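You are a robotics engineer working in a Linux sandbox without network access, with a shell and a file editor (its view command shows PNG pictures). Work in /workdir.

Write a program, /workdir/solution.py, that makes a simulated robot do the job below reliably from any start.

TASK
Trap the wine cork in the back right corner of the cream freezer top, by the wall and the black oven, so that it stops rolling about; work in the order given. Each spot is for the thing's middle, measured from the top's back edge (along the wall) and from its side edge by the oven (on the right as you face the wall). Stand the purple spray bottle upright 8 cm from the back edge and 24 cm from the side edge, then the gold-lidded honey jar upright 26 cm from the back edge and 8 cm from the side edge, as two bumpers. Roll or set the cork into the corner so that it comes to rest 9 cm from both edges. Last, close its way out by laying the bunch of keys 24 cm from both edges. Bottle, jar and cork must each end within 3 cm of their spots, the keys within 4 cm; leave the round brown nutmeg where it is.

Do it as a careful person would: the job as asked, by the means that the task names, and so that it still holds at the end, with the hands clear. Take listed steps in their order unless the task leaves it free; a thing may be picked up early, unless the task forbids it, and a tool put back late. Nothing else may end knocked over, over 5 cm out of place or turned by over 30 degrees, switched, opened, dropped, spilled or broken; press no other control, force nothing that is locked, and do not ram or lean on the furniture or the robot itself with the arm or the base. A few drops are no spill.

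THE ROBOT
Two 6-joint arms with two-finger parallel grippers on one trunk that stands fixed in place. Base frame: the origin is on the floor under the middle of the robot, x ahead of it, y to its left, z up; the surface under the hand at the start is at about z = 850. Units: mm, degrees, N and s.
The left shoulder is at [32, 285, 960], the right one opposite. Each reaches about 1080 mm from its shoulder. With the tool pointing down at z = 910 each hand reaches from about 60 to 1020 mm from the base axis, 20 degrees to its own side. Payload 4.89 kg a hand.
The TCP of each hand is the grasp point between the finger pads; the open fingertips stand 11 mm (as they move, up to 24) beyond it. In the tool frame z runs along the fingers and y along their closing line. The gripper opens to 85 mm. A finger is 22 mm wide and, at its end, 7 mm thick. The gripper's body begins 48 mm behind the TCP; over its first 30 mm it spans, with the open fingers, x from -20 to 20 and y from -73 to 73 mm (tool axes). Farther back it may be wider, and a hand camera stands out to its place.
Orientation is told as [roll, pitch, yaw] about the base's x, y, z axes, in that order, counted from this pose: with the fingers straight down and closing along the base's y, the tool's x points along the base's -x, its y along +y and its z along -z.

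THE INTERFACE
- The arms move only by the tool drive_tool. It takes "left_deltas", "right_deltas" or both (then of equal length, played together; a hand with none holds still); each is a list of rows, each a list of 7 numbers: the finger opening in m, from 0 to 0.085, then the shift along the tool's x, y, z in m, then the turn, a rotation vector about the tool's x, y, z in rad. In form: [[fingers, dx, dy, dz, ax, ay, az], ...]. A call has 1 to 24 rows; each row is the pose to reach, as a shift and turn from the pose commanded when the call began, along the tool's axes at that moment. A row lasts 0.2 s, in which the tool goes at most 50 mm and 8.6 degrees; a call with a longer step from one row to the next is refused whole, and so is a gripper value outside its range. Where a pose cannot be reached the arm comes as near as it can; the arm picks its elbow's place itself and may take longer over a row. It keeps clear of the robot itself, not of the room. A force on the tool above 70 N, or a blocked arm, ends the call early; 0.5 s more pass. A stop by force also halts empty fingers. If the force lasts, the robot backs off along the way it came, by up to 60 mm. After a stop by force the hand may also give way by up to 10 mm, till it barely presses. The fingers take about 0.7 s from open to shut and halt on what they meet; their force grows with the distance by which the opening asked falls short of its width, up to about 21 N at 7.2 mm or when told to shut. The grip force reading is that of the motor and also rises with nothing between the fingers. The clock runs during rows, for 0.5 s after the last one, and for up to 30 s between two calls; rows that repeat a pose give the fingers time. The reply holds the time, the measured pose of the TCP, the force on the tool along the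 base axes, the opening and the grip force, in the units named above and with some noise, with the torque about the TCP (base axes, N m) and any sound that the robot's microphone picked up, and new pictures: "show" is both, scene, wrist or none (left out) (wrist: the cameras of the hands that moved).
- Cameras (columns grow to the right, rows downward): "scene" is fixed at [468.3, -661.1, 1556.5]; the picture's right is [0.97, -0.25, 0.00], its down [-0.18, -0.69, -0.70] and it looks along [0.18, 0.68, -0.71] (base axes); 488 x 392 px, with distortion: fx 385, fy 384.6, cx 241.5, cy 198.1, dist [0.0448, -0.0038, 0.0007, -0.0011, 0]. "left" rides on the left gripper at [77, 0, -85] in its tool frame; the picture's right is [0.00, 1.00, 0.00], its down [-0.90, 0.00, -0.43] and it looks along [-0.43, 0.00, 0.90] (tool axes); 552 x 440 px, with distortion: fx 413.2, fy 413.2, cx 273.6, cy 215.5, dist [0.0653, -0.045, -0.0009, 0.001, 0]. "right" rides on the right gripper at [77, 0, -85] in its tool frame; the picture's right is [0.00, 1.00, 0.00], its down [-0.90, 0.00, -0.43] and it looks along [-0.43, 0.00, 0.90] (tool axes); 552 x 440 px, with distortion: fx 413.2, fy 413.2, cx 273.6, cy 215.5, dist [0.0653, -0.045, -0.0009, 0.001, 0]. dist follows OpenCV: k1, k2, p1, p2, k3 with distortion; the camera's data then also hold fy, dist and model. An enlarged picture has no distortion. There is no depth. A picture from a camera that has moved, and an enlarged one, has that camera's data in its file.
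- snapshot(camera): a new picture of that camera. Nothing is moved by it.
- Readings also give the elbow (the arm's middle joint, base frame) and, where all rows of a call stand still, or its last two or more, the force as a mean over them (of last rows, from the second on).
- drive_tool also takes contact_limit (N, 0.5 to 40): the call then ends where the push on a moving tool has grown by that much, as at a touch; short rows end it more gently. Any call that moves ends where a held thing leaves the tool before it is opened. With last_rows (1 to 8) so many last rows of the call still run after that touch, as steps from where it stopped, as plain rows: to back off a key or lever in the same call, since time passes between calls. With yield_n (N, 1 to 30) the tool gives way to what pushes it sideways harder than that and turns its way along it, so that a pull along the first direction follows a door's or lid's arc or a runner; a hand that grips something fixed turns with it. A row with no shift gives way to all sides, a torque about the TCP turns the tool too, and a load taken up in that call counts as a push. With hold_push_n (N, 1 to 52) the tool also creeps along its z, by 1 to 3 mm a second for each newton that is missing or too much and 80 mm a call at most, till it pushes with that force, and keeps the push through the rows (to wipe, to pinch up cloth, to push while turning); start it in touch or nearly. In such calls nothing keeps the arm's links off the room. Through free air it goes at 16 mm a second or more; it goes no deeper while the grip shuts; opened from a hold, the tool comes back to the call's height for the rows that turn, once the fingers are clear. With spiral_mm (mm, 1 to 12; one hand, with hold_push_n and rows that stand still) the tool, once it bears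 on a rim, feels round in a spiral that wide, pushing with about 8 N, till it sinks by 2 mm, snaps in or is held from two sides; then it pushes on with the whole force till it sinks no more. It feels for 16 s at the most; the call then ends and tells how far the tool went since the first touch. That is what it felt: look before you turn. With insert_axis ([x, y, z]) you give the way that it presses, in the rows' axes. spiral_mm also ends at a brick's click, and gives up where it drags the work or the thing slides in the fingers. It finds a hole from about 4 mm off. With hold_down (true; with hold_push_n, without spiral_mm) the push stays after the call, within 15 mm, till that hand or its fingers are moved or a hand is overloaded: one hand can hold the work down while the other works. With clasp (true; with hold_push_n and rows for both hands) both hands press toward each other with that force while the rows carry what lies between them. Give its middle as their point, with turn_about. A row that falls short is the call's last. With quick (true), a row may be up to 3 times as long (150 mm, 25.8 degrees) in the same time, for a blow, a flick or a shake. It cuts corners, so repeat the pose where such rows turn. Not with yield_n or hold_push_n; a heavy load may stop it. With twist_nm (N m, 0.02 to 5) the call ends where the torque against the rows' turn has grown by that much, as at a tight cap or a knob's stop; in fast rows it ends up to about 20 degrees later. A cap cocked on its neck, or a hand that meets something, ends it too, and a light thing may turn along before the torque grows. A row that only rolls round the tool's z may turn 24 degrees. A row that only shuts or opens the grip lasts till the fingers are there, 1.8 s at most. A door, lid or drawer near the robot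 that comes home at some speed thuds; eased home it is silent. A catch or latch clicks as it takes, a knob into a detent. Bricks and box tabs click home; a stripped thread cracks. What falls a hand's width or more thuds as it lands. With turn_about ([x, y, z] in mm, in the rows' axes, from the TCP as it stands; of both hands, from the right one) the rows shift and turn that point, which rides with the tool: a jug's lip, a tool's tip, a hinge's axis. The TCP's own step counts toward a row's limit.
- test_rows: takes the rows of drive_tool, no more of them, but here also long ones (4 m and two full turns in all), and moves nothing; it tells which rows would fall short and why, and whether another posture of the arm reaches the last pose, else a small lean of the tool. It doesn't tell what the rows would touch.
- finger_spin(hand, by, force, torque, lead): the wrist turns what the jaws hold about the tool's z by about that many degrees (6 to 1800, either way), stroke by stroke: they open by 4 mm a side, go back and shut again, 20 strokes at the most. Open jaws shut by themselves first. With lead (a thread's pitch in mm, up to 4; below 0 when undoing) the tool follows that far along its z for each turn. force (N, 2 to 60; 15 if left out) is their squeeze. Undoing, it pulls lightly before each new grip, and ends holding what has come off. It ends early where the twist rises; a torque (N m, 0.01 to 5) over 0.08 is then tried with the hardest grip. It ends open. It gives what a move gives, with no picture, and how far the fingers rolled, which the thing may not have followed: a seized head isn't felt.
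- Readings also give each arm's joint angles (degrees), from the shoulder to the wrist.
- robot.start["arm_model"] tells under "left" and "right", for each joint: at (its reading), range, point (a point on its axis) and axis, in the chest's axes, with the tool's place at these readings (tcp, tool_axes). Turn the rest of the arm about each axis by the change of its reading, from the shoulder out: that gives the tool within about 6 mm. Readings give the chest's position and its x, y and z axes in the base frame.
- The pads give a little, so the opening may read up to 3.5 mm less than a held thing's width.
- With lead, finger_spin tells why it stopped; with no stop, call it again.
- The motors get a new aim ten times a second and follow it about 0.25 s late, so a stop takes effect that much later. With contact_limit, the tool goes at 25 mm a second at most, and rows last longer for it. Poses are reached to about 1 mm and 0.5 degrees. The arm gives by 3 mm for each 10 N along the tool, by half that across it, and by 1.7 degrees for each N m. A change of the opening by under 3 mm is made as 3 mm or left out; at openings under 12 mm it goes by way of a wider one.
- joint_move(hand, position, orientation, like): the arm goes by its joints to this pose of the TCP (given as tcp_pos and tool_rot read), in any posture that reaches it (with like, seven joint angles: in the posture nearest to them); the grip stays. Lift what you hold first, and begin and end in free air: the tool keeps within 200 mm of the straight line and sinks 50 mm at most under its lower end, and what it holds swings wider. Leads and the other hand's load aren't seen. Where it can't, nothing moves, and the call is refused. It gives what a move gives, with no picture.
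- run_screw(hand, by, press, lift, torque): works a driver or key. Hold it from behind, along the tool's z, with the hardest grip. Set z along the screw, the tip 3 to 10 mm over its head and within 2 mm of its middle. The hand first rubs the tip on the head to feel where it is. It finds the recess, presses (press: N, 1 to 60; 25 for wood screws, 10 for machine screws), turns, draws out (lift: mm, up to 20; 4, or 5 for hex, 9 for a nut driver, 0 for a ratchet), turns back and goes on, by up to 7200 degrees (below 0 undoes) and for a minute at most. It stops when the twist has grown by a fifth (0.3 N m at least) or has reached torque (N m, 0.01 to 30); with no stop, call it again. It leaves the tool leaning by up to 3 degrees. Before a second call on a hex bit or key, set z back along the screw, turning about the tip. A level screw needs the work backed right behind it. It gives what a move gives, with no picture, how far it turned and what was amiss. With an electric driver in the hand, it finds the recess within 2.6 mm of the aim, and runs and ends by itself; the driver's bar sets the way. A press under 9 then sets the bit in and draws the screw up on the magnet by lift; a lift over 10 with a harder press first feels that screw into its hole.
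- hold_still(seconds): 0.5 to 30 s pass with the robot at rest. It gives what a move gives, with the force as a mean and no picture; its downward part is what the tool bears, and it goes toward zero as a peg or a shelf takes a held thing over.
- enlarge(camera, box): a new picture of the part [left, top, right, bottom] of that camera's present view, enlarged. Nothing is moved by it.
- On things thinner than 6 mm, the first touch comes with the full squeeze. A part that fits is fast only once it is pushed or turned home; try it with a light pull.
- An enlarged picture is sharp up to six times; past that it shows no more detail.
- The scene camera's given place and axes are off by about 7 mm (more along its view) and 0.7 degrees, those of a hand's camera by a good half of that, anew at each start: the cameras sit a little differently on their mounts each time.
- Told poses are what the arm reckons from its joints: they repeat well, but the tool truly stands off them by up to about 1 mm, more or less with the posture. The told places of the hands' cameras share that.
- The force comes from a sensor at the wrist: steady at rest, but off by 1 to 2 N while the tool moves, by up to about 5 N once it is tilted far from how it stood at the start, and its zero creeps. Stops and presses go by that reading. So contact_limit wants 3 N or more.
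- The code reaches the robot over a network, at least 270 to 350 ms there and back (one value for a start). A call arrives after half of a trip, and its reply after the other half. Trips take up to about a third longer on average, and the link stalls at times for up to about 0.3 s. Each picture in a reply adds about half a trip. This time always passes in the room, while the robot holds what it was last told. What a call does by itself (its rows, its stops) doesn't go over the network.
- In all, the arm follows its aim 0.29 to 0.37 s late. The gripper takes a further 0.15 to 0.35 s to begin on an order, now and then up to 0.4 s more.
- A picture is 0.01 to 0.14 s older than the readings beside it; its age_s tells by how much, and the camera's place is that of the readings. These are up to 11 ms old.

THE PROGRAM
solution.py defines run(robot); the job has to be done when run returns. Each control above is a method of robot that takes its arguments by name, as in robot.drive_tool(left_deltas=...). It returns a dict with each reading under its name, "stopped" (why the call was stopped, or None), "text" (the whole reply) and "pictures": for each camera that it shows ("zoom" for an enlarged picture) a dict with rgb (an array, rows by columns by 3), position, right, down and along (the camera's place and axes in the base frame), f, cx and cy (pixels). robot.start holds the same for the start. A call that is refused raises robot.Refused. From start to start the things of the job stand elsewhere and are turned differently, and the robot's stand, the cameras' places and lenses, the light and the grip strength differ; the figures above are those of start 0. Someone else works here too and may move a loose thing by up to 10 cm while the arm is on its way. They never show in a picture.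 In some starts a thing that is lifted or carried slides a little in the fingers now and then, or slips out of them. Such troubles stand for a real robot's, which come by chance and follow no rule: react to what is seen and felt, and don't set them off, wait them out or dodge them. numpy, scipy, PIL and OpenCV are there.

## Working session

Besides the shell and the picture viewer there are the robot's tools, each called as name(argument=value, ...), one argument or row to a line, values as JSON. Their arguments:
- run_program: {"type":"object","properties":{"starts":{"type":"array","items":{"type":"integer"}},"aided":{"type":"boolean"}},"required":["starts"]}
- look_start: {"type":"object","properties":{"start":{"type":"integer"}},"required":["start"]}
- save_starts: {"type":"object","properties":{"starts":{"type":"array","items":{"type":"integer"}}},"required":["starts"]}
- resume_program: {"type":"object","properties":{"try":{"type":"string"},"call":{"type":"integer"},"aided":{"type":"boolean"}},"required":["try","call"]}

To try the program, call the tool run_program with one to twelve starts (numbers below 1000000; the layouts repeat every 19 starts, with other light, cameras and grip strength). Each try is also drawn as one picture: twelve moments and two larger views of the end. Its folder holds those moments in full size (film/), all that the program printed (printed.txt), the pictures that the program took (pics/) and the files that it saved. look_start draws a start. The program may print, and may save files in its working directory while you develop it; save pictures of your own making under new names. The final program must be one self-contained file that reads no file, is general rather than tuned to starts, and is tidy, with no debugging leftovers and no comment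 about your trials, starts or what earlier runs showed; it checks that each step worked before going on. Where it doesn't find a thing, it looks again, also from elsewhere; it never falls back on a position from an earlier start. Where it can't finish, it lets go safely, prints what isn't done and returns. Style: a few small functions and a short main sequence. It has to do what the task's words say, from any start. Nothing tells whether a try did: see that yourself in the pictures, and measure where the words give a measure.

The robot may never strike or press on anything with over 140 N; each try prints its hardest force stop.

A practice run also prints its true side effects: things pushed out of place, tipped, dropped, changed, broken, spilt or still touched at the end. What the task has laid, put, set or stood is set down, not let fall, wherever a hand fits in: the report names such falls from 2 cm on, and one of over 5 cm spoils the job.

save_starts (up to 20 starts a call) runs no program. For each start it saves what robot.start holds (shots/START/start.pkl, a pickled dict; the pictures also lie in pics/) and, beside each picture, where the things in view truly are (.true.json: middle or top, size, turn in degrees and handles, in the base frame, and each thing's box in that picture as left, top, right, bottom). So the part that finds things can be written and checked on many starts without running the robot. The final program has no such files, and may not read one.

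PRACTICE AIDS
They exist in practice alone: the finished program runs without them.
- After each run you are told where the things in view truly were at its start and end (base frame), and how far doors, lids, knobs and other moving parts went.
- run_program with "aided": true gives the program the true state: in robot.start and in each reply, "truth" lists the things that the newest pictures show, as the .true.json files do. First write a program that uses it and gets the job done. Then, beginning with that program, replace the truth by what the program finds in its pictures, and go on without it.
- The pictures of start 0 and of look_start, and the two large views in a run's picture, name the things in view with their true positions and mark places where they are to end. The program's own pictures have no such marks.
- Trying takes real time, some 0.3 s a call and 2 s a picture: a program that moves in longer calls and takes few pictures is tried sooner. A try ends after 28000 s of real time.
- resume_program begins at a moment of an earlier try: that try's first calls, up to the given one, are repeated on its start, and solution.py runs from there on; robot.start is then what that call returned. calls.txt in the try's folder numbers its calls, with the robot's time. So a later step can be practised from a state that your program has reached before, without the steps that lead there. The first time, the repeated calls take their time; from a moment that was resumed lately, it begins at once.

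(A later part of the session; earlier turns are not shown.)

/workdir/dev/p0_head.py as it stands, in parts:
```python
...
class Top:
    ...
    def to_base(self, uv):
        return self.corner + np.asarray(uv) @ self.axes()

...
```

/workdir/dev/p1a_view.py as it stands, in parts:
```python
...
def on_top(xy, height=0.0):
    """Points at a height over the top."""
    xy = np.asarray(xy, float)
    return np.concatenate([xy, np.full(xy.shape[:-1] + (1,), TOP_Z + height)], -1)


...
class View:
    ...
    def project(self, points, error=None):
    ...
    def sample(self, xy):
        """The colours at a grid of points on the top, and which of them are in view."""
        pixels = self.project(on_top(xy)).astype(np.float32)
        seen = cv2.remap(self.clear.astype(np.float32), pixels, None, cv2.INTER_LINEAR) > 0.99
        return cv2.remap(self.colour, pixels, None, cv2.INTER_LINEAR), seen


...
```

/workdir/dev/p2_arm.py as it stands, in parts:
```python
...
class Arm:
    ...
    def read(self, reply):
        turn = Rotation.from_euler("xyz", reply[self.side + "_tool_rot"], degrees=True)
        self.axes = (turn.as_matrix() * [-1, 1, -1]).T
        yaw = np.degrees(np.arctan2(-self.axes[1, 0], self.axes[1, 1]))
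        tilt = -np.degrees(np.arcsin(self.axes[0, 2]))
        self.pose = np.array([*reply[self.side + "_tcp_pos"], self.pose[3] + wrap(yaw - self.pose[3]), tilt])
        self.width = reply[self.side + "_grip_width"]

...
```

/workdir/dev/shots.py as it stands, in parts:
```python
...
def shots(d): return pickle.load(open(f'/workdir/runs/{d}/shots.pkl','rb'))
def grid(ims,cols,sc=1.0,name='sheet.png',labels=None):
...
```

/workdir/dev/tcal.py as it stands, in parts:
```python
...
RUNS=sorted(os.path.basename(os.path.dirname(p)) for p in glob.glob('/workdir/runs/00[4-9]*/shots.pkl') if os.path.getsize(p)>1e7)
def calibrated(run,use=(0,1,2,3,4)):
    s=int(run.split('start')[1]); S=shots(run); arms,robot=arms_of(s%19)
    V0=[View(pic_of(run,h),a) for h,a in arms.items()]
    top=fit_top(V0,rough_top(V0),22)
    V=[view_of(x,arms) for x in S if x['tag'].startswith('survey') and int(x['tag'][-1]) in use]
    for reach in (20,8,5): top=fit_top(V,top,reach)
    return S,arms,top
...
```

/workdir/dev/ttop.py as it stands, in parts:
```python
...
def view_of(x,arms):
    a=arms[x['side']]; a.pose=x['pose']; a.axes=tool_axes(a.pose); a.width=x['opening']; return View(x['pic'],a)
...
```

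```bash
cd /workdir; cat dev/p2_arm.py dev/p3_plan.py dev/aided_main.py
```

```text
# ---------------------------------------------------------------- the arms

def hand_balls(opening):
    """Balls (x, y, z, radius in the tool frame) that enclose the fingers, and the rest of the hand."""
    tip, half = finger_tip(opening), opening / 2
    fingers = [(x, s * (half + 6.5), tip - z, 6.5) for x, s, z in product((-5, 5), (-1, 1), (5, 15, 25, 35))]
    body = [(0, s * y, z, 17) for s in (-1, 1) for y, z in ((half + 16, tip - 48), (56, -70), (55, -90))]
    body += [(0, y, -72, 24) for y in (-25, 0, 25)] + [(0, 0, z, 42) for z in (-120, -155, -190, -225, -262)]
    body += [(81, 0, -102, 22), (55, 0, -118, 10), (-42, 0, -107, 26)]
    return np.array(fingers), np.array(body)


class Arm:
    """One arm: its reach and shape, and its moves."""

    def __init__(self, robot, side):
        self.robot, self.side, self.opening = robot, side, OPEN
        self.mirror = 1 if side == "right" else -1
        self.mount_error = np.zeros(6)
        model = robot.start["arm_model"][side]
        joints, across, tcp = np.array(model["point"]), np.array(model["axis"][1]), np.array(model["tcp"])
        self.base = joints[0] + robot.start["chest position"]
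        self.upper, self.fore = (norm(np.cross(joints[a] - joints[b], across)) for a, b in ((3, 1), (4, 3)))
        self.offset = (tcp - joints[0]) @ across
        self.wrist = norm(np.cross(tcp - joints[5], model["tool_axes"][2]))
        self.length = (tcp - joints[5]) @ model["tool_axes"][2]
        self.home = np.array([420, -330 * self.mirror, 1210, 0, 0], float)
        self.pose = np.zeros(5)
        self.read(robot.start)

    def read(self, reply):
        turn = Rotation.from_euler("xyz", reply[self.side + "_tool_rot"], degrees=True)
        self.axes = (turn.as_matrix() * [-1, 1, -1]).T
        yaw = np.degrees(np.arctan2(-self.axes[1, 0], self.axes[1, 1]))
        tilt = -np.degrees(np.arcsin(self.axes[0, 2]))
        self.pose = np.array([*reply[self.side + "_tcp_pos"], self.pose[3] + wrap(yaw - self.pose[3]), tilt])
        self.width = reply[self.side + "_grip_width"]

    def links(self, poses):
        """Whether each pose is reached with room to spare, and points along the forearm and wrist."""
        x, y, z = np.moveaxis(tool_axes(poses), -2, 0)
        centre = poses[:, :3] - self.length * z
        flat = (centre - self.base)[:, :2]
        swing = np.arctan2(flat[:, 1], flat[:, 0]) - np.arcsin(np.clip(self.offset / norm(flat), -1, 1))
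        out = np.stack([np.cos(swing), np.sin(swing), 0 * swing], -1)
        across = np.cross([0, 0, 1], out)
        link = np.cross(z, across)
        square = norm(link)
        link /= square[:, None]
        knuckle = centre - self.wrist * link
        far, high = ((knuckle - self.base) * out).sum(-1), knuckle[:, 2] - self.base[2]
        span = np.hypot(far, high)
        bend = np.clip((self.upper ** 2 + span ** 2 - self.fore ** 2) / (2 * self.upper * span), -1, 1)
        rise = (np.arctan2(high, far) + np.arccos(bend))[:, None]
        elbow = self.base + self.upper * (np.cos(rise) * out + np.sin(rise) * [0, 0, 1])
        end = knuckle - self.offset * across
        roll = np.degrees(np.arctan2((link * y).sum(-1), -(link * x).sum(-1)))
        ok = (span < self.upper + self.fore - 8) & (far > 200) & (square > 0.5) & ((link * out).sum(-1) > 0.3)
        ok &= (np.abs(roll) < 168) & (np.abs(np.degrees(swing) - poses[:, 3] - roll) < 90)
        points = [elbow + t * (end - elbow) for t in (0.3, 0.5, 0.65, 0.8, 0.9)]
        points += [end + t * (knuckle - end) for t in (-0.1, 0.15, 0.4, 0.7)]
        points += [knuckle + t * (centre - knuckle) for t in (-0.1, 0.3, 0.7, 1.1)]
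        return ok, np.stack(points, 1)

    def drive(self, way, step=40.0, **options):
        """Go through the poses, easing in and out; returns why it was stopped, or None."""
        way = np.array([self.pose, *way])
        legs = np.diff(way, axis=0)
        rows = np.maximum(norm(legs[:, :3]) / step, norm(legs[:, 3:]) / min(7.0, step / 4))
        marks = np.concatenate([[0], np.cumsum(rows + 1e-6)])
        count = int(np.ceil(marks[-1]))
        times = np.cumsum([0.3, 0.7] + [1.0] * (count - 1) + [0.7, 0.3] if step > 10 else [1.0] * count)
        poses = np.stack([np.interp(times / times[-1] * marks[-1], marks, c) for c in way.T], -1)
        for chunk in np.array_split(poses, -(-len(poses) // 24)):
            shifts = (chunk[:, :3] - self.pose[:3]) @ self.axes.T / 1000
            turns = Rotation.from_matrix(self.axes @ tool_axes(chunk).transpose(0, 2, 1)).as_rotvec()
            stopped = self.send(np.hstack([shifts, turns]), **options)
            if stopped:
                return stopped
            if norm(self.pose[:3] - chunk[-1, :3]) > 10 or norm(self.pose[3:] - chunk[-1, 3:]) > 4:
                return "fell short"
        return None

    def send(self, deltas, **options):
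        rows = [[self.opening / 1000, *map(float, row)] for row in deltas]
        reply = self.robot.drive_tool(**{self.side + "_deltas": rows}, **options)
        self.read(reply)
        log(self.side, len(rows), np.round(self.pose, 1), 'w', self.width, 'ff', reply[self.side + '_finger_force'], 'F', reply[self.side + '_wrist_force'], 'T', reply[self.side + '_torque'], 'stop', reply['stopped'], 't', reply['time'])  # DEV
        log('   text', [l for l in reply['text'].split('\n') if not l.startswith(('left_', 'right_', 'time', 'chest', 'left joints', 'right joints', 'stopped'))])  # DEV
        return reply["stopped"]

    def go(self, way, step=40.0, **options):
        stopped = self.drive(way, step, **options)
        if stopped:
            raise Trouble(f"the {self.side} arm stopped: {stopped}")

    def grip(self, opening):
        self.opening = opening
        self.send(np.zeros((3, 6)))


# ---------------------------------------------------------------- planning

class Room:
    """What one arm has to keep clear of, with a given opening and perhaps a load in its fingers."""

    def __init__(self, world, arm, opening=OPEN, without=None, load=()):
        self.top, self.arm = world.top, arm
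        self.things = [(place[:2], *BULK[name]) for name, place in world.places.items() if name != without]
        self.other = next(a for a in world.arms if a is not arm).home
        fingers, body = hand_balls(opening)
        self.balls = np.vstack([fingers, np.reshape(load, (-1, 4)), body])
        self.low = len(self.balls) - len(body)

    def clearance(self, poses):
        """The least gap to anything at each pose; far below zero where the arm does not reach."""
        ok, links = self.arm.links(poses)
        points = poses[ok, None, :3] + self.balls[:, :3] @ tool_axes(poses[ok])
        points = np.concatenate([points, links[ok]], 1)
        radii = np.concatenate([self.balls[:, 3], np.full(links.shape[1], 44.0)])
        x, y, z = np.moveaxis(points, -1, 0)
        u, v = np.moveaxis(self.top.to_top(points[..., :2]), -1, 0)
        gap = np.minimum(WALL_GAP - u, norm(np.maximum(np.stack([OVEN[0] - u, OVEN[1] - v, z - OVEN[2]], -1), 0)))
        gap[:, self.low:] = np.minimum(gap, z - TOP_Z)[:, self.low:]
        gap = np.minimum(gap, np.hypot(np.maximum(np.hypot(x - self.other[0], y - self.other[1]) - 130, 0),
                                       np.maximum(self.other[2] - 40 - z, 0)))
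        for (cx, cy), radius, height in self.things:
            gap = np.minimum(gap, np.hypot(np.maximum(np.hypot(x - cx, y - cy) - radius, 0),
                                           np.maximum(z - TOP_Z - height, 0)))
        result = np.full(len(poses), -1000.0)
        result[ok] = (gap - radii).min(1, initial=1000.0)
        return result

    def approach_clearance(self, poses):
        """The least gap on the way in along the fingers and straight up to the carrying height."""
        gap = self.clearance(poses)
        for along in [backed_off(poses, STAND_OFF * t) for t in (1, 0.66, 0.33)] + [raised(poses, CARRY_HEIGHT)]:
            free = gap > 0
            gap[free] = np.minimum(gap[free], self.clearance(along[free]))
        return gap

    def route(self, start, end, vias, margin):
        """The shortest way over some of the via poses that keeps the margin, or None."""
        weights = np.array([1, 1, 1, 1.5, 3])
        nodes = np.vstack([start, end, vias[self.clearance(vias) > margin][:80]])
        own = np.minimum(self.clearance(nodes) - 2, margin)
        cost = norm((nodes[:, None] - nodes) * weights) + 60
        checked = set()
        while True:
            length, before = dijkstra(cost, indices=1, return_predecessors=True)
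            if np.isinf(length[0]):
                return None
            path = [0]
            while path[-1] != 1:
                path.append(before[path[-1]])
            for a, b in zip(path, path[1:]):
                if (a, b) not in checked:
                    checked.add((a, b))
                    line = np.linspace(nodes[a], nodes[b], int(cost[a, b] / 12))
                    ends = [own[n] + 0.15 * norm((line - nodes[n]) * weights) for n in (a, b)]
                    if (self.clearance(line) < np.minimum(np.minimum(*ends), margin)).any():
                        cost[a, b] = cost[b, a] = np.inf
                        break
            else:
                return nodes[path[1:]]

    def free_route(self, end):
        """A way for the empty hand."""
        start, rng = self.arm.pose, np.random.default_rng(0)
        vias = start + rng.random((600, 1)) * (end - start) + rng.uniform(-1, 1, (600, 5)) * [200, 200, 0, 30, 25]
        vias[:, 2] = rng.uniform(TOP_Z + 120, TOP_Z + 420, len(vias))
        for margin in (45, 25, 10):
            way = self.route(start, end, vias, margin)
            if way is not None:
                return way
        raise Trouble(f"no free way for the {self.arm.side} arm")

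    def carry_route(self, start, end, height):
        """A way for a load at a height over the top, round the other things, or None."""
        start, end, rng = raised(start, height), raised(end, height), np.random.default_rng(0)
        vias = start + rng.random((1500, 1)) * (end - start)
        vias[:, :2] = self.top.to_base(rng.uniform(70 - TOP_SIZE, [-50, -50], (len(vias), 2)))
        vias[:, 3] += rng.uniform(-50, 50, len(vias))
        for margin in (25, 12):
            way = self.route(start, end, vias, margin)
            if way is not None:
                return np.vstack([start, way])
        return None


@dataclass
class Grip:
    """A way to take a thing."""
    yaws: list          # of the tool, from the thing's own yaw
    tilts: list
    point: tuple        # where the thing is held: ahead of its middle, and above the top
    pad: tuple          # where that point lies in the tool frame
    width: float
    opening: float
    rolls: bool = False  # whether the thing may be turned about the closing line
    penalty: float = 0.0
    skew: float = 0.0   # how far the closing fingers turn the thing

    def poses(self, middle, yaws, tilts, turn):
        """Tool poses for the thing with its middle there and its own yaw at tool yaw + turn."""
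        poses = np.array([[0, 0, TOP_Z + self.point[1], yaw, tilt] for yaw, tilt in product(yaws, tilts)], float)
        poses[:, :2] = middle + self.point[0] * heading(poses[:, 3] + turn)
        axes = tool_axes(poses)
        poses[:, :3] -= self.pad @ axes
        lowest = poses[:, 2] + finger_tip(self.width) * axes[:, 2, 2] - 11 * np.abs(axes[:, 0, 2])
        poses[:, 2] += np.maximum(TOP_Z + 2 - lowest, 0)
        return poses


ANY_TILT = list(range(-55, 56, 5))
GRIPS = {
    "bottle": [Grip([skew, skew + 180], ANY_TILT, (0, 170), (0, 0, 0), 22, OPEN if skew else 70,
                    penalty=3 * abs(skew), skew=skew) for skew in (0, -15, 15, -30, 30)],
    "jar": [Grip(list(range(0, 360, 15)), list(range(-35, 36, 5)), (0, 95), (0, 0, 0), 61, OPEN)],
    "cork": [Grip([-90, 90], ANY_TILT, (0, 10.5), (3, 0, 13.5), 42, 66, rolls=True),
             Grip([0, 180], ANY_TILT, (0, 10.5), (0, 0, 15), 21, 44, penalty=60)],
    "keys": [Grip([0, 180], list(range(-15, 16, 5)), (26, 6), (0, 0, 19.5), 28, 52)],
}


@dataclass
class Plan:
    arm: Arm
    grip: Grip
    pick: np.ndarray
    carry: np.ndarray
    put: np.ndarray


def load_balls(name, place, pose):
    """Balls, in the tool frame, that enclose a thing held at that pose."""
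    radius, height = BULK[name]
    if name == "keys":
        balls = [[*(place[:2] + (radius - 18) * heading(a)), TOP_Z + 12, 18] for a in range(0, 360, 30)]
    else:
        balls = [[*place[:2], TOP_Z + z, radius + 2] for z in np.arange(10, height - 5, 25)]
    balls = np.array(balls)
    balls[:, :3] = (balls[:, :3] - pose[:3]) @ tool_axes(pose).T
    return balls


def awkwardness(poses, gap):
    """A cost for leaning, for a far turn of the wrist and for little room."""
    return np.abs(poses[:, 4]) + 0.1 * np.abs(poses[:, 3]) + 3 * np.maximum(30 - gap, 0)


def workable(room, poses):
    """Those of the poses that the hand can get in and out of, with their costs."""
    gap = room.approach_clearance(poses)
    return poses[gap > 5], awkwardness(poses, gap)[gap > 5]


def pairings(world, arm, name, grip, goal):
    """(cost, pick pose, put pose) for the ways of moving a thing with this arm and grip."""
    place, room = world.places[name], Room(world, arm, grip.opening, name)
    turns = [-offset for offset in grip.yaws] if grip.point[0] else [0]
    for turn in turns:
        offsets = [-turn] if grip.point[0] else grip.yaws
        yaws = [wrap(place[2] + offset) + lap for offset in offsets for lap in (-360, 0, 360)]
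        picks, pick_cost = workable(room, grip.poses(place[:2], yaws, grip.tilts, turn))
        puts, put_cost = workable(room, grip.poses(goal, range(-195, 196, 10), grip.tilts, turn))
        for pick, cost in zip(picks, pick_cost):
            fits = (puts[:, 4] == pick[4]) | grip.rolls
            costs = cost + put_cost[fits] + 0.15 * norm(puts[fits, 3:] - pick[3:]) + grip.penalty
            yield from ((costs[i], pick, puts[fits][i]) for i in np.argsort(costs)[:4])


def plan_move(world, name, goal, arms):
    """The handiest way to bring a thing to the goal, carrying it low; None if there is none."""
    options = [(cost, arm, grip, pick, put) for arm in arms for grip in GRIPS[name]
               for cost, pick, put in pairings(world, arm, name, grip, goal)]
    options.sort(key=lambda option: option[0])
    for cost, arm, grip, pick, put in options[:4] + options[4::max(1, len(options) // 8)]:
        room = Room(world, arm, grip.width, name, load_balls(name, world.places[name], pick))
        carry = room.carry_route(pick, put, CARRY_HEIGHT)
        if carry is not None:
            log('plan', name, arm.side, 'cost', round(cost), 'grip', GRIPS[name].index(grip), np.round(pick), np.round(put), 'vias', len(carry) - 2, 'of', len(options))  # DEV
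            return Plan(arm, grip, pick, carry, put)
    return None


def viewpoint(world, arm, target, distance):
    """The pose from which this arm's camera sees the target most nearly from above, and its cost."""
    poses = np.array([[*target, yaw, tilt] for yaw in range(-195, 196, 15) for tilt in range(-50, 21, 5)], float)
    axes = tool_axes(poses)
    poses[:, :3] -= (CAMERA_AT + distance * CAMERA_ALONG) @ axes
    slant = np.degrees(np.arccos(np.clip(-(CAMERA_ALONG @ axes)[:, 2], -1, 1)))
    cost = slant + 0.06 * np.abs(poses[:, 3] - arm.pose[3]) + 0.1 * np.abs(poses[:, 4])
    cost[Room(world, arm).clearance(poses) < 35] = np.inf
    return poses[np.argmin(cost)], cost.min()

import pickle
NAMES={'spray bottle':'bottle','honey jar':'jar','cork':'cork','key bunch':'keys','nutmeg':'nutmeg'}
class World:
    def __init__(self,robot):
        self.robot=robot; self.arms=[Arm(robot,'left'),Arm(robot,'right')]; self.places={}; self.shots=[]; self.T={}
        self.update(robot.start)
    def update(self,r):
        tr=r['truth']
        if isinstance(tr,dict): tr=[t for v in tr.values() for t in (v if isinstance(v,list) else [])]
        for t in tr:
            self.T[t['name']]=t
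            if t['name']=='freezer top': self.top=Top(np.array(t['top'][:2])+[406.3,18],45.)
            n=NAMES.get(t['name'])
            if not n: continue
            c=np.array(t['centre'][:2]); y=t['yaw']
            p={'bottle':[*(c+2.5*heading(y)),y+180],'cork':[*c,y+90],'keys':[*(c+9*heading(y)),y+180]}.get(n,[*c,0])
            if n in self.places and norm(self.places[n][:2]-p[:2])>1.5: log('   moved',n,np.round(self.places[n]),'->',np.round(p),t['tilt'],t['foot_top_z'])
            self.places[n]=np.array(p,float)
    def snap(self,arm,tag):
        r=self.robot.snapshot(camera=arm.side); self.update(r)
        self.shots.append(dict(tag=tag,side=arm.side,opening=arm.width,pose=arm.pose,pic=r['pictures'][arm.side],truth=dict(self.T),seen=[t['name'] for t in r['truth']],places=dict(self.places),corner=self.top.corner))
    def travel(self,arm,pose):
        for o in self.arms:
            if o is not arm and norm(o.pose-o.home)>20: o.go(Room(self,o).free_route(o.home))
        arm.go(Room(self,arm).free_route(pose))
    def look(self,arm,name,tag):
        for d in (230,200,170):
            p,c=viewpoint(self,arm,[*self.places[name][:2],TOP_Z+BULK[name][1]],d+(70 if BULK[name][1]<50 else 0))
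            if c<1e9: break
        self.travel(arm,p); self.snap(arm,tag+' '+name)
def survey(w):
    c=w.top.to_base(-TOP_SIZE/2)
    for a in w.arms: a.go([[*a.pose[:2],1200,0,0]]); a.go([a.home])
    for a in w.arms:
        m=a.mirror
        for k,(dx,dy,z,yaw,tilt) in enumerate([(-120,-40,1290,0,-15),(-100,-60,1230,-90,-10),(-60,20,1220,100,-10),(-90,0,1200,165,-15),(110,-20,1100,10,0)]):
            p=np.array([c[0]+dx,c[1]+dy*m,z,yaw*m,tilt])
            while Room(w,a).clearance(p[None])[0]<30: p[:2]+=0.02*(a.base[:2]-p[:2])
            w.travel(a,p)
            w.snap(a,f'survey {k}')
        a.go([a.home])
def move(w,name):
    goal=w.top.to_base([-SPOTS[name][0],-SPOTS[name][1]])
    plan=plan_move(w,name,goal,w.arms); arm=plan.arm
    for k in range(4):
        w.look(arm,name,'look'); plan=plan_move(w,name,goal,w.arms); arm=plan.arm
        was=w.places[name]
        w.travel(arm,backed_off(plan.pick,STAND_OFF)); w.snap(arm,'hover '+name)
        if norm(was[:2]-w.places[name][:2])<4: break
    arm.opening=plan.grip.opening
    arm.go([backed_off(plan.pick,35)],20)
    w.snap(arm,'near '+name)
    if norm(was[:2]-w.places[name][:2])>4: raise Trouble('moved late')
    arm.go([plan.pick],5,contact_limit=6)
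    arm.grip(0)
    try:
        arm.go(plan.carry[:1],10)
        w.snap(arm,'lifted '+name)
        arm.go(plan.carry[1:],20)
        w.snap(arm,'carried '+name)
        arm.drive([raised(plan.put,-3)],2.5,contact_limit=4)
    finally:
        w.snap(arm,'down '+name)
        arm.grip(plan.grip.opening)
        if name=='cork': w.snap(arm,'released cork')
        arm.go([backed_off(arm.pose,STAND_OFF)],20)
        arm.opening=OPEN
    w.look(arm,name,'check')
    log('RESULT',name,np.round(w.top.to_top(w.places[name][:2])))
def run(robot):
    w=World(robot)
    try:
        survey(w)
        for n in SPOTS:
            for k in range(3):
                try:
                    move(w,n); break
                except Trouble as e:
                    log('TROUBLE',n,e)
                    for a in w.arms: a.opening=OPEN
        for a in w.arms: w.travel(a,a.home)
    finally:
        pickle.dump(w.shots,open('shots.pkl','wb'))
```

```bash
cd /workdir; cat dev/truth.py dev/shots.py dev/tcal.py dev/ttop.py dev/tplan.py dev/mock.py dev/sheet.py; nproc; free -g
```

```text
import json,numpy as np
from mont import load
def truth(s):
    T={}
    for c in ['scene','right','left']:
        for t in json.load(open(f'/workdir/shots/{s}/pics/000_{c}.true.json'))['things']:
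            T.setdefault(t['name'],t)
    return T
if __name__=='__main__':
  for s in range(19):
    T=truth(s); d=load(s)
    print('---',s,'L',d['left_tcp_pos'],'R',d['right_tcp_pos'],'cam',d['pictures']['scene']['position'], d['pictures']['scene']['f'],d['pictures']['left']['f'])
    for n,t in T.items():
        if 'door key' in n: continue
        print('   ',n,t.get('centre',t.get('top')),t.get('size'),t.get('yaw'),t.get('tilt'),t.get('foot_top_z'))
    print('    nkeys',sum('door key' in n for n in T))
import pickle,glob,numpy as np,cv2
def shots(d): return pickle.load(open(f'/workdir/runs/{d}/shots.pkl','rb'))
def grid(ims,cols,sc=1.0,name='sheet.png',labels=None):
    o=[]
    for i,im in enumerate(ims):
        im=cv2.resize(np.ascontiguousarray(im),None,fx=sc,fy=sc,interpolation=cv2.INTER_AREA)
        if labels: cv2.putText(im,labels[i],(3,14),0,0.45,(255,0,0),1)
        o.append(im)
    while len(o)%cols: o.append(o[0]*0)
    cv2.imwrite('/workdir/dev/'+name,np.vstack([np.hstack(o[i:i+cols]) for i in range(0,len(o),cols)])[...,::-1])
from ttop import *
RUNS=sorted(os.path.basename(os.path.dirname(p)) for p in glob.glob('/workdir/runs/00[4-9]*/shots.pkl') if os.path.getsize(p)>1e7)
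def calibrated(run,use=(0,1,2,3,4)):
    s=int(run.split('start')[1]); S=shots(run); arms,robot=arms_of(s%19)
    V0=[View(pic_of(run,h),a) for h,a in arms.items()]
    top=fit_top(V0,rough_top(V0),22)
    V=[view_of(x,arms) for x in S if x['tag'].startswith('survey') and int(x['tag'][-1]) in use]
    for reach in (20,8,5): top=fit_top(V,top,reach)
    return S,arms,top
def pic_of(run,h):
    import geo; return geo.pic(f'/workdir/runs/{run}/pics/000_{h}')
if __name__=='__main__':
  import ttop
  for run in RUNS:
    ttop.log=lambda *a: print('  ',*a) if a[1]==5 else None
    S,arms,top=calibrated(run); T=Top(S[0]['corner'],45.)
    print(run,np.round(T.to_top(top.corner),1),round(top.yaw,2))
import sys,types,time,glob,os
from truth import *
from shots import *
for f in ('p0_head.py','p1a_view.py','p2_arm.py'): exec(open(f).read())
log=lambda *a:None
def arms_of(s):
    robot=types.SimpleNamespace(start=load(s)); return {h:Arm(robot,h) for h in('left','right')},robot
def view_of(x,arms):
    a=arms[x['side']]; a.pose=x['pose']; a.axes=tool_axes(a.pose); a.width=x['opening']; return View(x['pic'],a)
if __name__=='__main__':
    for s in sorted(map(int,os.listdir('../shots'))):
        arms,robot=arms_of(s); t=time.time()
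        V=[View(robot.start['pictures'][h],a) for h,a in arms.items()]
        top=rough_top(V); T=Top(np.array(truth(s)['freezer top']['top'][:2])+[406.3,18],45.)
        t2=fit_top(V,top,22)
        print(s,np.round(T.to_top(top.corner)),top.yaw,np.round(T.to_top(t2.corner)),round(t2.yaw,1),round(time.time()-t,1),end=' | ')
import sys,time,types
from truth import *
exec(open('p0_head.py').read()+open('p2_arm.py').read()+open('p3_plan.py').read())
def true_places(T):
    P={}
    b=T['spray bottle']; P['bottle']=np.array([*(b['centre'][:2]+2.5*heading(b['yaw'])),b['yaw']+180])
    P['jar']=np.array([*T['honey jar']['centre'][:2],0]); c=T['cork']; P['cork']=np.array([*c['centre'][:2],c['yaw']+90])
    k=T['key bunch']; P['keys']=np.array([*(k['centre'][:2]+9*heading(k['yaw'])),k['yaw']+180]); P['nutmeg']=np.array([*T['nutmeg']['centre'][:2],0])
    return P
if __name__=='__main__':
  for s in range(19):
    T=truth(s); robot=types.SimpleNamespace(start=load(s))
    w=types.SimpleNamespace(top=Top(np.array(T['freezer top']['top'][:2])+[406.3,18],45.),places=true_places(T),arms=[Arm(robot,'left'),Arm(robot,'right')])
    print('--',s)
    for a in w.arms: a.pose=a.home
    for n,(u,v,_) in SPOTS.items():
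        t=time.time(); g=w.top.to_base([-u,-v]); p=plan_move(w,n,g,w.arms)
        if p is None: print('NO PLAN',n)
        else:
            vp=viewpoint(w,p.arm,[*w.places[n][:2],TOP_Z+BULK[n][1]],230)
            r=Room(w,p.arm,p.grip.opening,n)
            print('      gaps',np.round(r.approach_clearance(np.array([p.pick,p.put]))),'view',np.round(vp[0]),round(vp[1]) if vp[1]<1e9 else 'NOVIEW','t',round(time.time()-t,1))
        w.places[n]=np.array([*g,0])
import sys,runpy,io,contextlib,os,time
from truth import *
from scipy.spatial.transform import Rotation as Rot
D=np.diag([-1.,1,-1])
class Mock:
    def __init__(s,i):
        s.start=load(i); s.tr=list(truth(i).values()); s.start['truth']=s.tr; s.r=dict(s.start); s.n=0; s.rows=0; s.held=None
    def drive_tool(s,**k):
        h='left' if 'left_deltas' in k else 'right'; rows=np.array(k[h+'_deltas']); s.n+=1; s.rows+=len(rows)
        assert 1<=len(rows)<=24
        pr=np.vstack([np.zeros(6),rows[:,1:]]); assert np.linalg.norm(np.diff(pr[:,:3],axis=0),axis=1).max()<0.05
        Q=Rot.from_rotvec(pr[:,3:]); assert np.degrees((Q[:-1].inv()*Q[1:]).magnitude()).max()<8.6
        R=Rot.from_euler('xyz',s.r[h+'_tool_rot'],degrees=True).as_matrix()@D
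        s.r[h+'_tcp_pos']=list(s.r[h+'_tcp_pos']+R@rows[-1,1:4]*1000)
        s.r[h+'_tool_rot']=list(Rot.from_matrix(R@Rot.from_rotvec(rows[-1,4:]).as_matrix()@D).as_euler('xyz',degrees=True))
        p=np.array(s.r[h+'_tcp_pos'])
        if rows[-1,0]==0 and s.held is None:
            s.held=min([t for t in s.tr if t['name'] in('spray bottle','honey jar','cork','key bunch')],key=lambda t:np.linalg.norm(t['centre'][:2]-p[:2]))
        if rows[-1,0]>0: s.held=None
        if s.held: s.held['centre'][:2]=p[:2]
        s.r[h+'_grip_width']=rows[-1,0]*1000
        return dict(s.r)
    def snapshot(s,camera): return dict(s.r)
if __name__=='__main__':
    os.chdir('/tmp')
    for i in map(int,sys.argv[1:]):
        m=Mock(i); b=io.StringIO(); t=time.time()
        with contextlib.redirect_stdout(b): runpy.run_path('/workdir/solution.py')['run'](m)
        print(i,m.n,m.rows,round(time.time()-t,1),[l for l in b.getvalue().split('\n') if 'TROUBLE' in l])
import sys,cv2,numpy as np,glob,os
def sheet(files,out,cols=3,sc=1.0):
    ims=[]
    for f in files:
        im=cv2.imread(f); k=min(552/im.shape[1],440/im.shape[0]); im=cv2.resize(im,None,fx=k,fy=k,interpolation=cv2.INTER_AREA)
        o=np.zeros((440,552,3),np.uint8); o[:im.shape[0],:im.shape[1]]=im[:440,:552]
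        cv2.putText(o,os.path.basename(f)[:-4],(5,22),0,0.7,(0,0,255),2); ims.append(cv2.resize(o,None,fx=sc,fy=sc,interpolation=cv2.INTER_AREA))
    while len(ims)%cols: ims.append(ims[0]*0)
    cv2.imwrite(out,np.vstack([np.hstack(ims[i:i+cols]) for i in range(0,len(ims),cols)]))
if __name__=='__main__':
    sheet(sys.argv[3:],'/workdir/dev/sheet.png',int(sys.argv[1]),float(sys.argv[2]))
2
               total        used        free      shared  buff/cache   available
Mem:               3           0           3           0           0           3
Swap:              0           0           0
```

```bash
cd /workdir/dev; python -c "
from shots import *
S=shots('005_start2')
print([(x['tag'],x['side'][0]) for x in S])
sel=[x for x in S if x['tag'].split()[0] in('look','hover','near')][:12]
grid([x['pic']['rgb'] for x in sel],3,0.9,labels=[x['tag'] for x in sel])
S=shots('005_start7')
sel=[x for x in S if x['tag'].split()[0] in('survey',)]
grid([x['pic']['rgb'] for x in sel],4,0.8,'a.png',labels=[x['tag']+x['side'] for x in sel])
print(S[0]['pic'].keys())
"
```

```text
[('survey 0', 'l'), ('survey 1', 'l'), ('survey 2', 'l'), ('survey 3', 'l'), ('survey 4', 'l'), ('survey 0', 'r'), ('survey 1', 'r'), ('survey 2', 'r'), ('survey 3', 'r'), ('survey 4', 'r'), ('look bottle', 'l'), ('hover bottle', 'l'), ('near bottle', 'l'), ('lifted bottle', 'l'), ('carried bottle', 'l'), ('down bottle', 'l'), ('check bottle', 'l'), ('look jar', 'r'), ('hover jar', 'r'), ('near jar', 'r'), ('lifted jar', 'r'), ('carried jar', 'r'), ('down jar', 'r'), ('check jar', 'r'), ('look cork', 'r'), ('hover cork', 'r'), ('near cork', 'r'), ('look cork', 'r'), ('hover cork', 'r'), ('near cork', 'r'), ('lifted cork', 'r'), ('carried cork', 'r'), ('down cork', 'r'), ('released cork', 'r'), ('check cork',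 'r'), ('look keys', 'l'), ('hover keys', 'l'), ('near keys', 'l'), ('lifted keys', 'l'), ('carried keys', 'l'), ('down keys', 'l'), ('check keys', 'l')]
dict_keys(['position', 'right', 'down', 'along', 'f', 'cx', 'cy', 'fy', 'dist', 'model', 'age_s', 'rgb'])
```

View /workdir/dev/sheet.png

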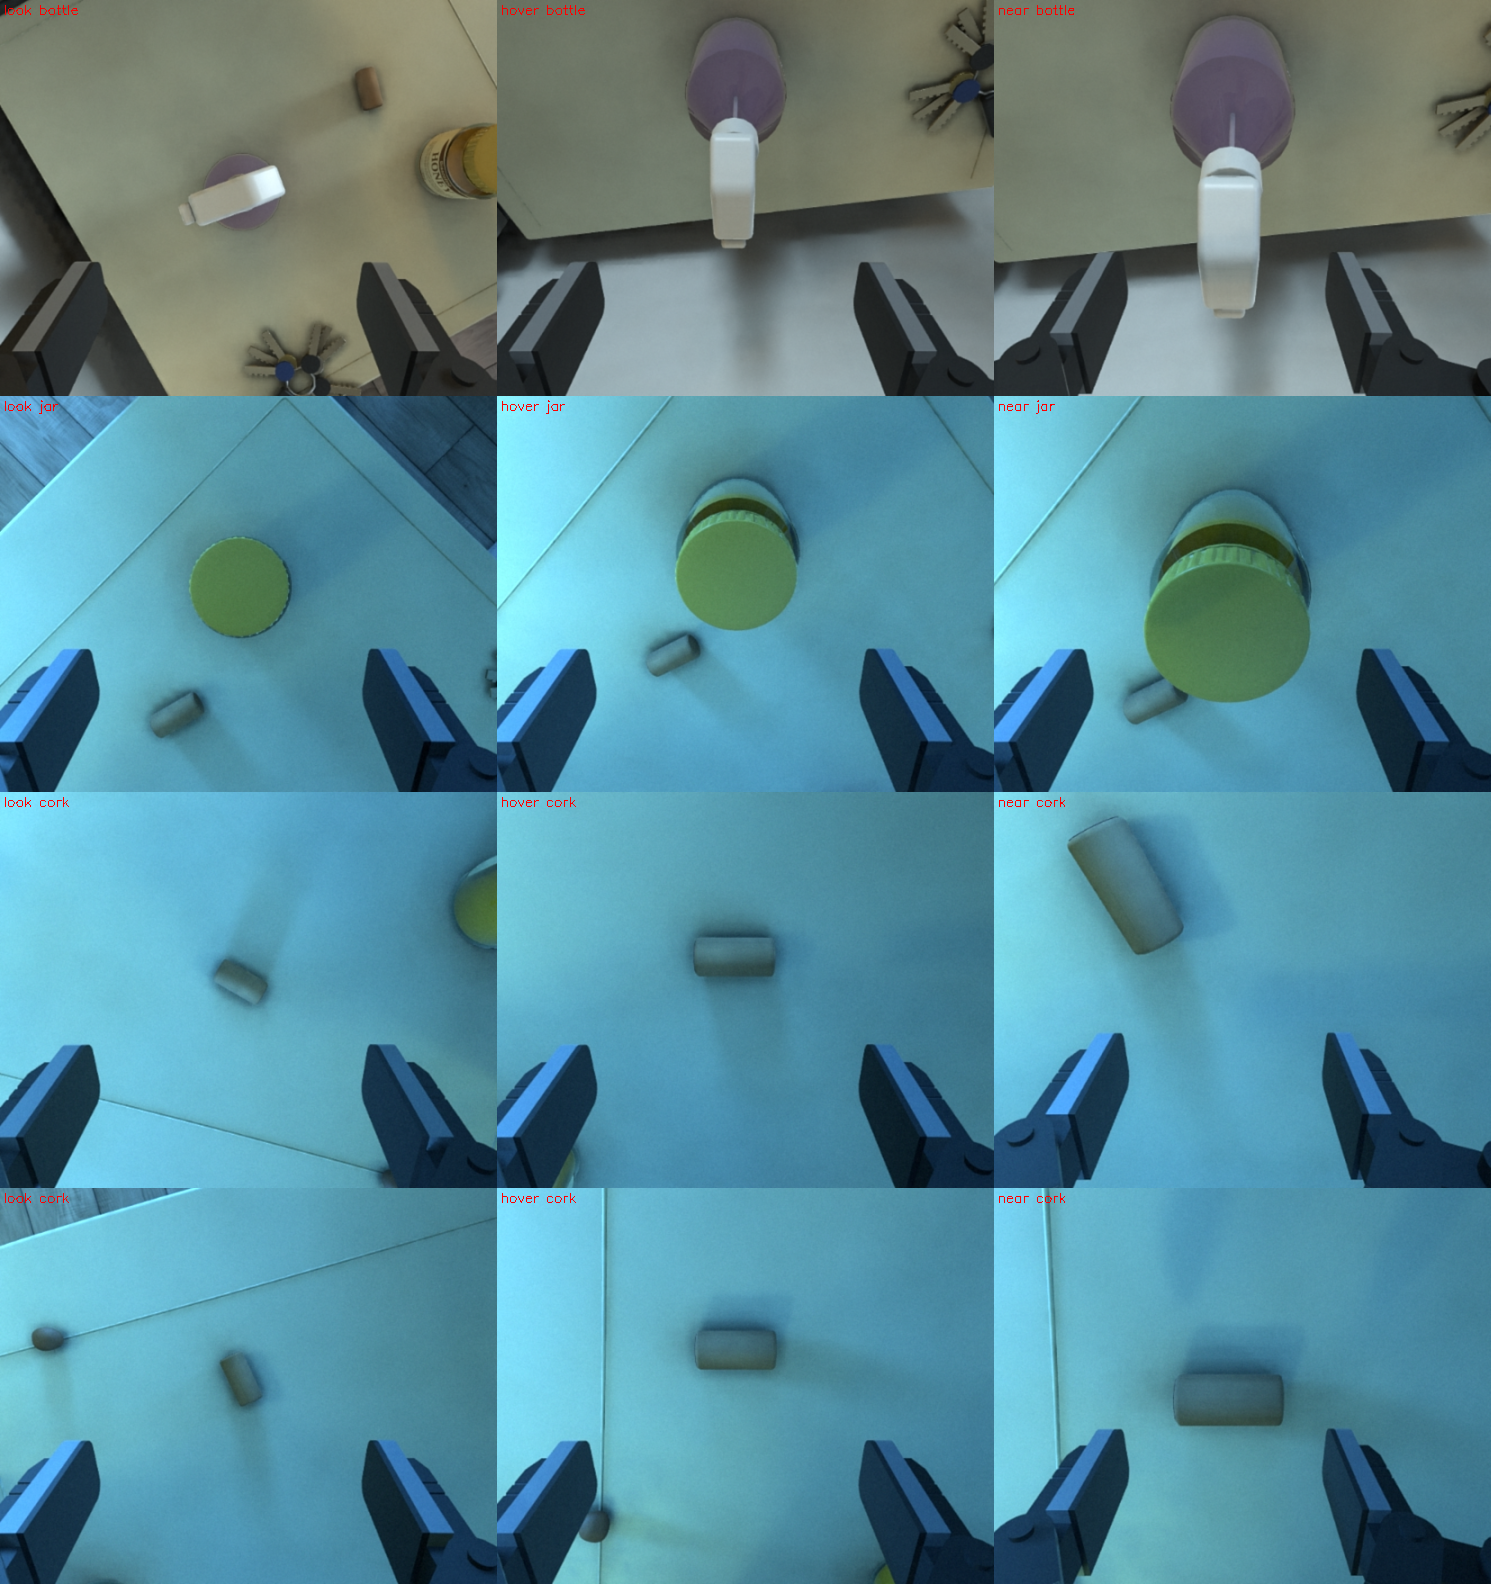

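View /workdir/dev/a.png

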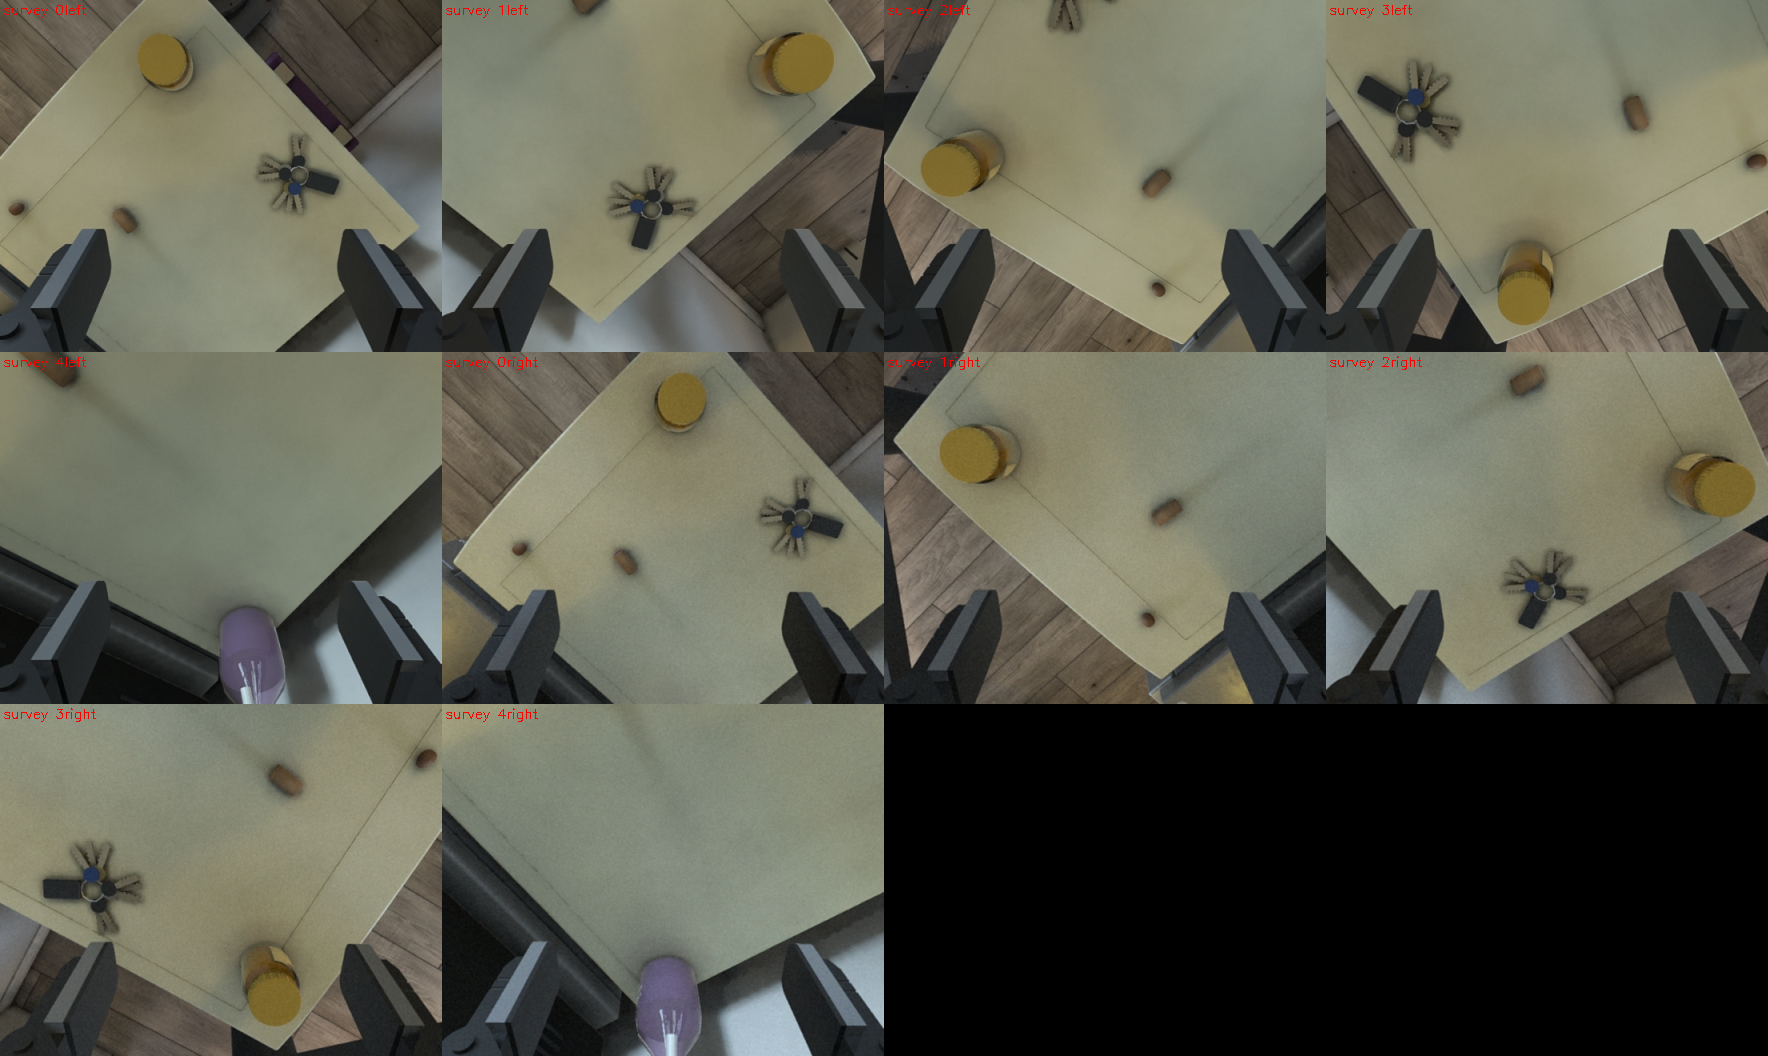

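```bash
cd /workdir/dev; cat > tcol.py <<'EOF'
from tcal import *
exec(open('p3_plan.py').read())
for run in RUNS:
    S,arms,top=calibrated(run)
    g=top.to_base(np.stack(np.meshgrid(np.arange(-580,-10,6.),np.arange(-540,-10,6.)),-1))
    print(run)
    for h in arms:
        C=[]
        for x in S:
            if x['side']!=h: continue
            v=view_of(x,arms); c,seen=v.sample(g)
            if seen.sum()>30: C.append(np.median(c[seen],0))
        C=np.array(C); print('  ',h,np.round(np.median(C,0),2),np.round(C.min(0),2),np.round(C.max(0),2),np.round(arms[h].mount_error,1))
EOF
python tcol.py
```

```text
004_start0
   left [ 4.72  0.03 -0.2 ] [ 4.26 -0.   -0.23] [ 4.9   0.04 -0.16] [-0.5 -0.7 -6.2 -0.1  0.   0.1]
   right [ 4.71  0.02 -0.19] [ 4.31 -0.   -0.28] [ 4.87  0.08 -0.15] [ 2.7  0.8  6.7  0.  -0.1 -0.3]
005_start1
   left [ 4.93  0.   -0.14] [ 4.54 -0.05 -0.2 ] [ 5.08  0.04 -0.11] [-0.5  1.6  0.6 -0.1  0.2 -0.1]
   right [ 4.89  0.03 -0.19] [ 4.42 -0.05 -0.39] [ 5.12  0.07 -0.11] [ 0.1 -1.   2.3 -0.4 -0.1  0.1]
005_start15
   left [ 4.79  0.06 -0.17] [ 4.47  0.04 -0.25] [4.97 0.12 0.01] [-1.6 -0.6  0.7 -0.1  0.2 -0.1]
   right [ 4.73  0.06 -0.21] [ 4.34  0.03 -0.3 ] [ 4.89  0.14 -0.16] [ 1.4  3.3  1.7 -0.1 -0.1 -0. ]
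005_start2
   left [ 4.86 -0.02 -0.17] [ 4.51 -0.07 -0.22] [ 4.97  0.02 -0.13] [ 3.3  1.1  0.   0.4 -0.5  0.1]
   right [ 5.01 -0.59  0.13] [ 4.62 -0.68  0.07] [ 5.2  -0.54  0.2 ] [ 1.6  0.6  0.   0.1 -0.2 -0.3]
005_start4
   left [ 4.8   0.01 -0.19] [ 4.36 -0.03 -0.21] [ 4.88  0.02 -0.13] [ 0.6 -2.2 -0.4 -0.   0.1  0. ]
   right [ 4.68 -0.02 -0.16] [ 4.35 -0.04 -0.47] [ 4.82  0.1  -0.04] [-3.8 -1.2  1.7 -0.2  0.2 -0.2]
005_start5
   left [ 4.64  0.02 -0.16] [ 4.56 -0.03 -0.19] [ 4.73  0.04 -0.12] [-1.4  1.1  0.4 -0.  -0.  -0.1]
   right [ 4.99  0.   -0.14] [ 4.61 -0.04 -0.2 ] [ 5.1   0.05 -0.08] [ 1.8 -0.8 -3.   0.3  0.1 -0.1]
005_start7
   left [ 4.9   0.01 -0.2 ] [ 4.5  -0.05 -0.22] [ 4.96  0.02 -0.14] [-1.7  0.7  0.5 -0.1  0.  -0.1]
   right [ 4.92 -0.02 -0.16] [ 4.6  -0.06 -0.24] [ 5.05  0.04 -0.09] [-1.2 -1.  -2.  -0.2  0.   0.4]
```

```bash
cd /workdir/dev; cat > tfeat.py <<'EOF'
from tcal import *
exec(open('p3_plan.py').read())
import sys
name=sys.argv[1]; tags=sys.argv[2].split(',')
ims=[];lab=[]
for run in RUNS:
    S,arms,top=calibrated(run)
    g=top.to_base(np.stack(np.meshgrid(np.arange(-580,-10,6.),np.arange(-540,-10,6.)),-1))
    done=set()
    for x in S:
        t=x['tag'].split()
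        if t[1]!=name or t[0] not in tags or t[0] in done: continue
        done.add(t[0])
        v=view_of(x,arms); c,seen=v.sample(g); rel=v.colour-np.median(c[seen],0)
        h={'bottle':120,'jar':90}.get(name,10)
        p=v.project(on_top(x['places'][name][:2],h)); r=120
        def crop(im): return cv2.getRectSubPix(np.ascontiguousarray(im),(2*r,2*r),(float(p[0]),float(p[1])))
        f=lambda a,lo,hi: np.dstack([np.uint8(np.clip((a-lo)/(hi-lo),0,1)*255)]*3)
        ims+=[crop(x['pic']['rgb']),crop(f(rel[...,0],-1.2,0.8)),crop(f(rel[...,1],-0.5,0.5)),crop(f(rel[...,2],-0.5,0.5))]; lab+=[run[9:]+' '+x['tag'],'L','a','b']
grid(ims,8,1.0,labels=lab)
EOF
python tfeat.py cork look,near; cp sheet.png a.png; python tfeat.py bottle look,near; cp sheet.png b.png
```

```text
(no output)
```

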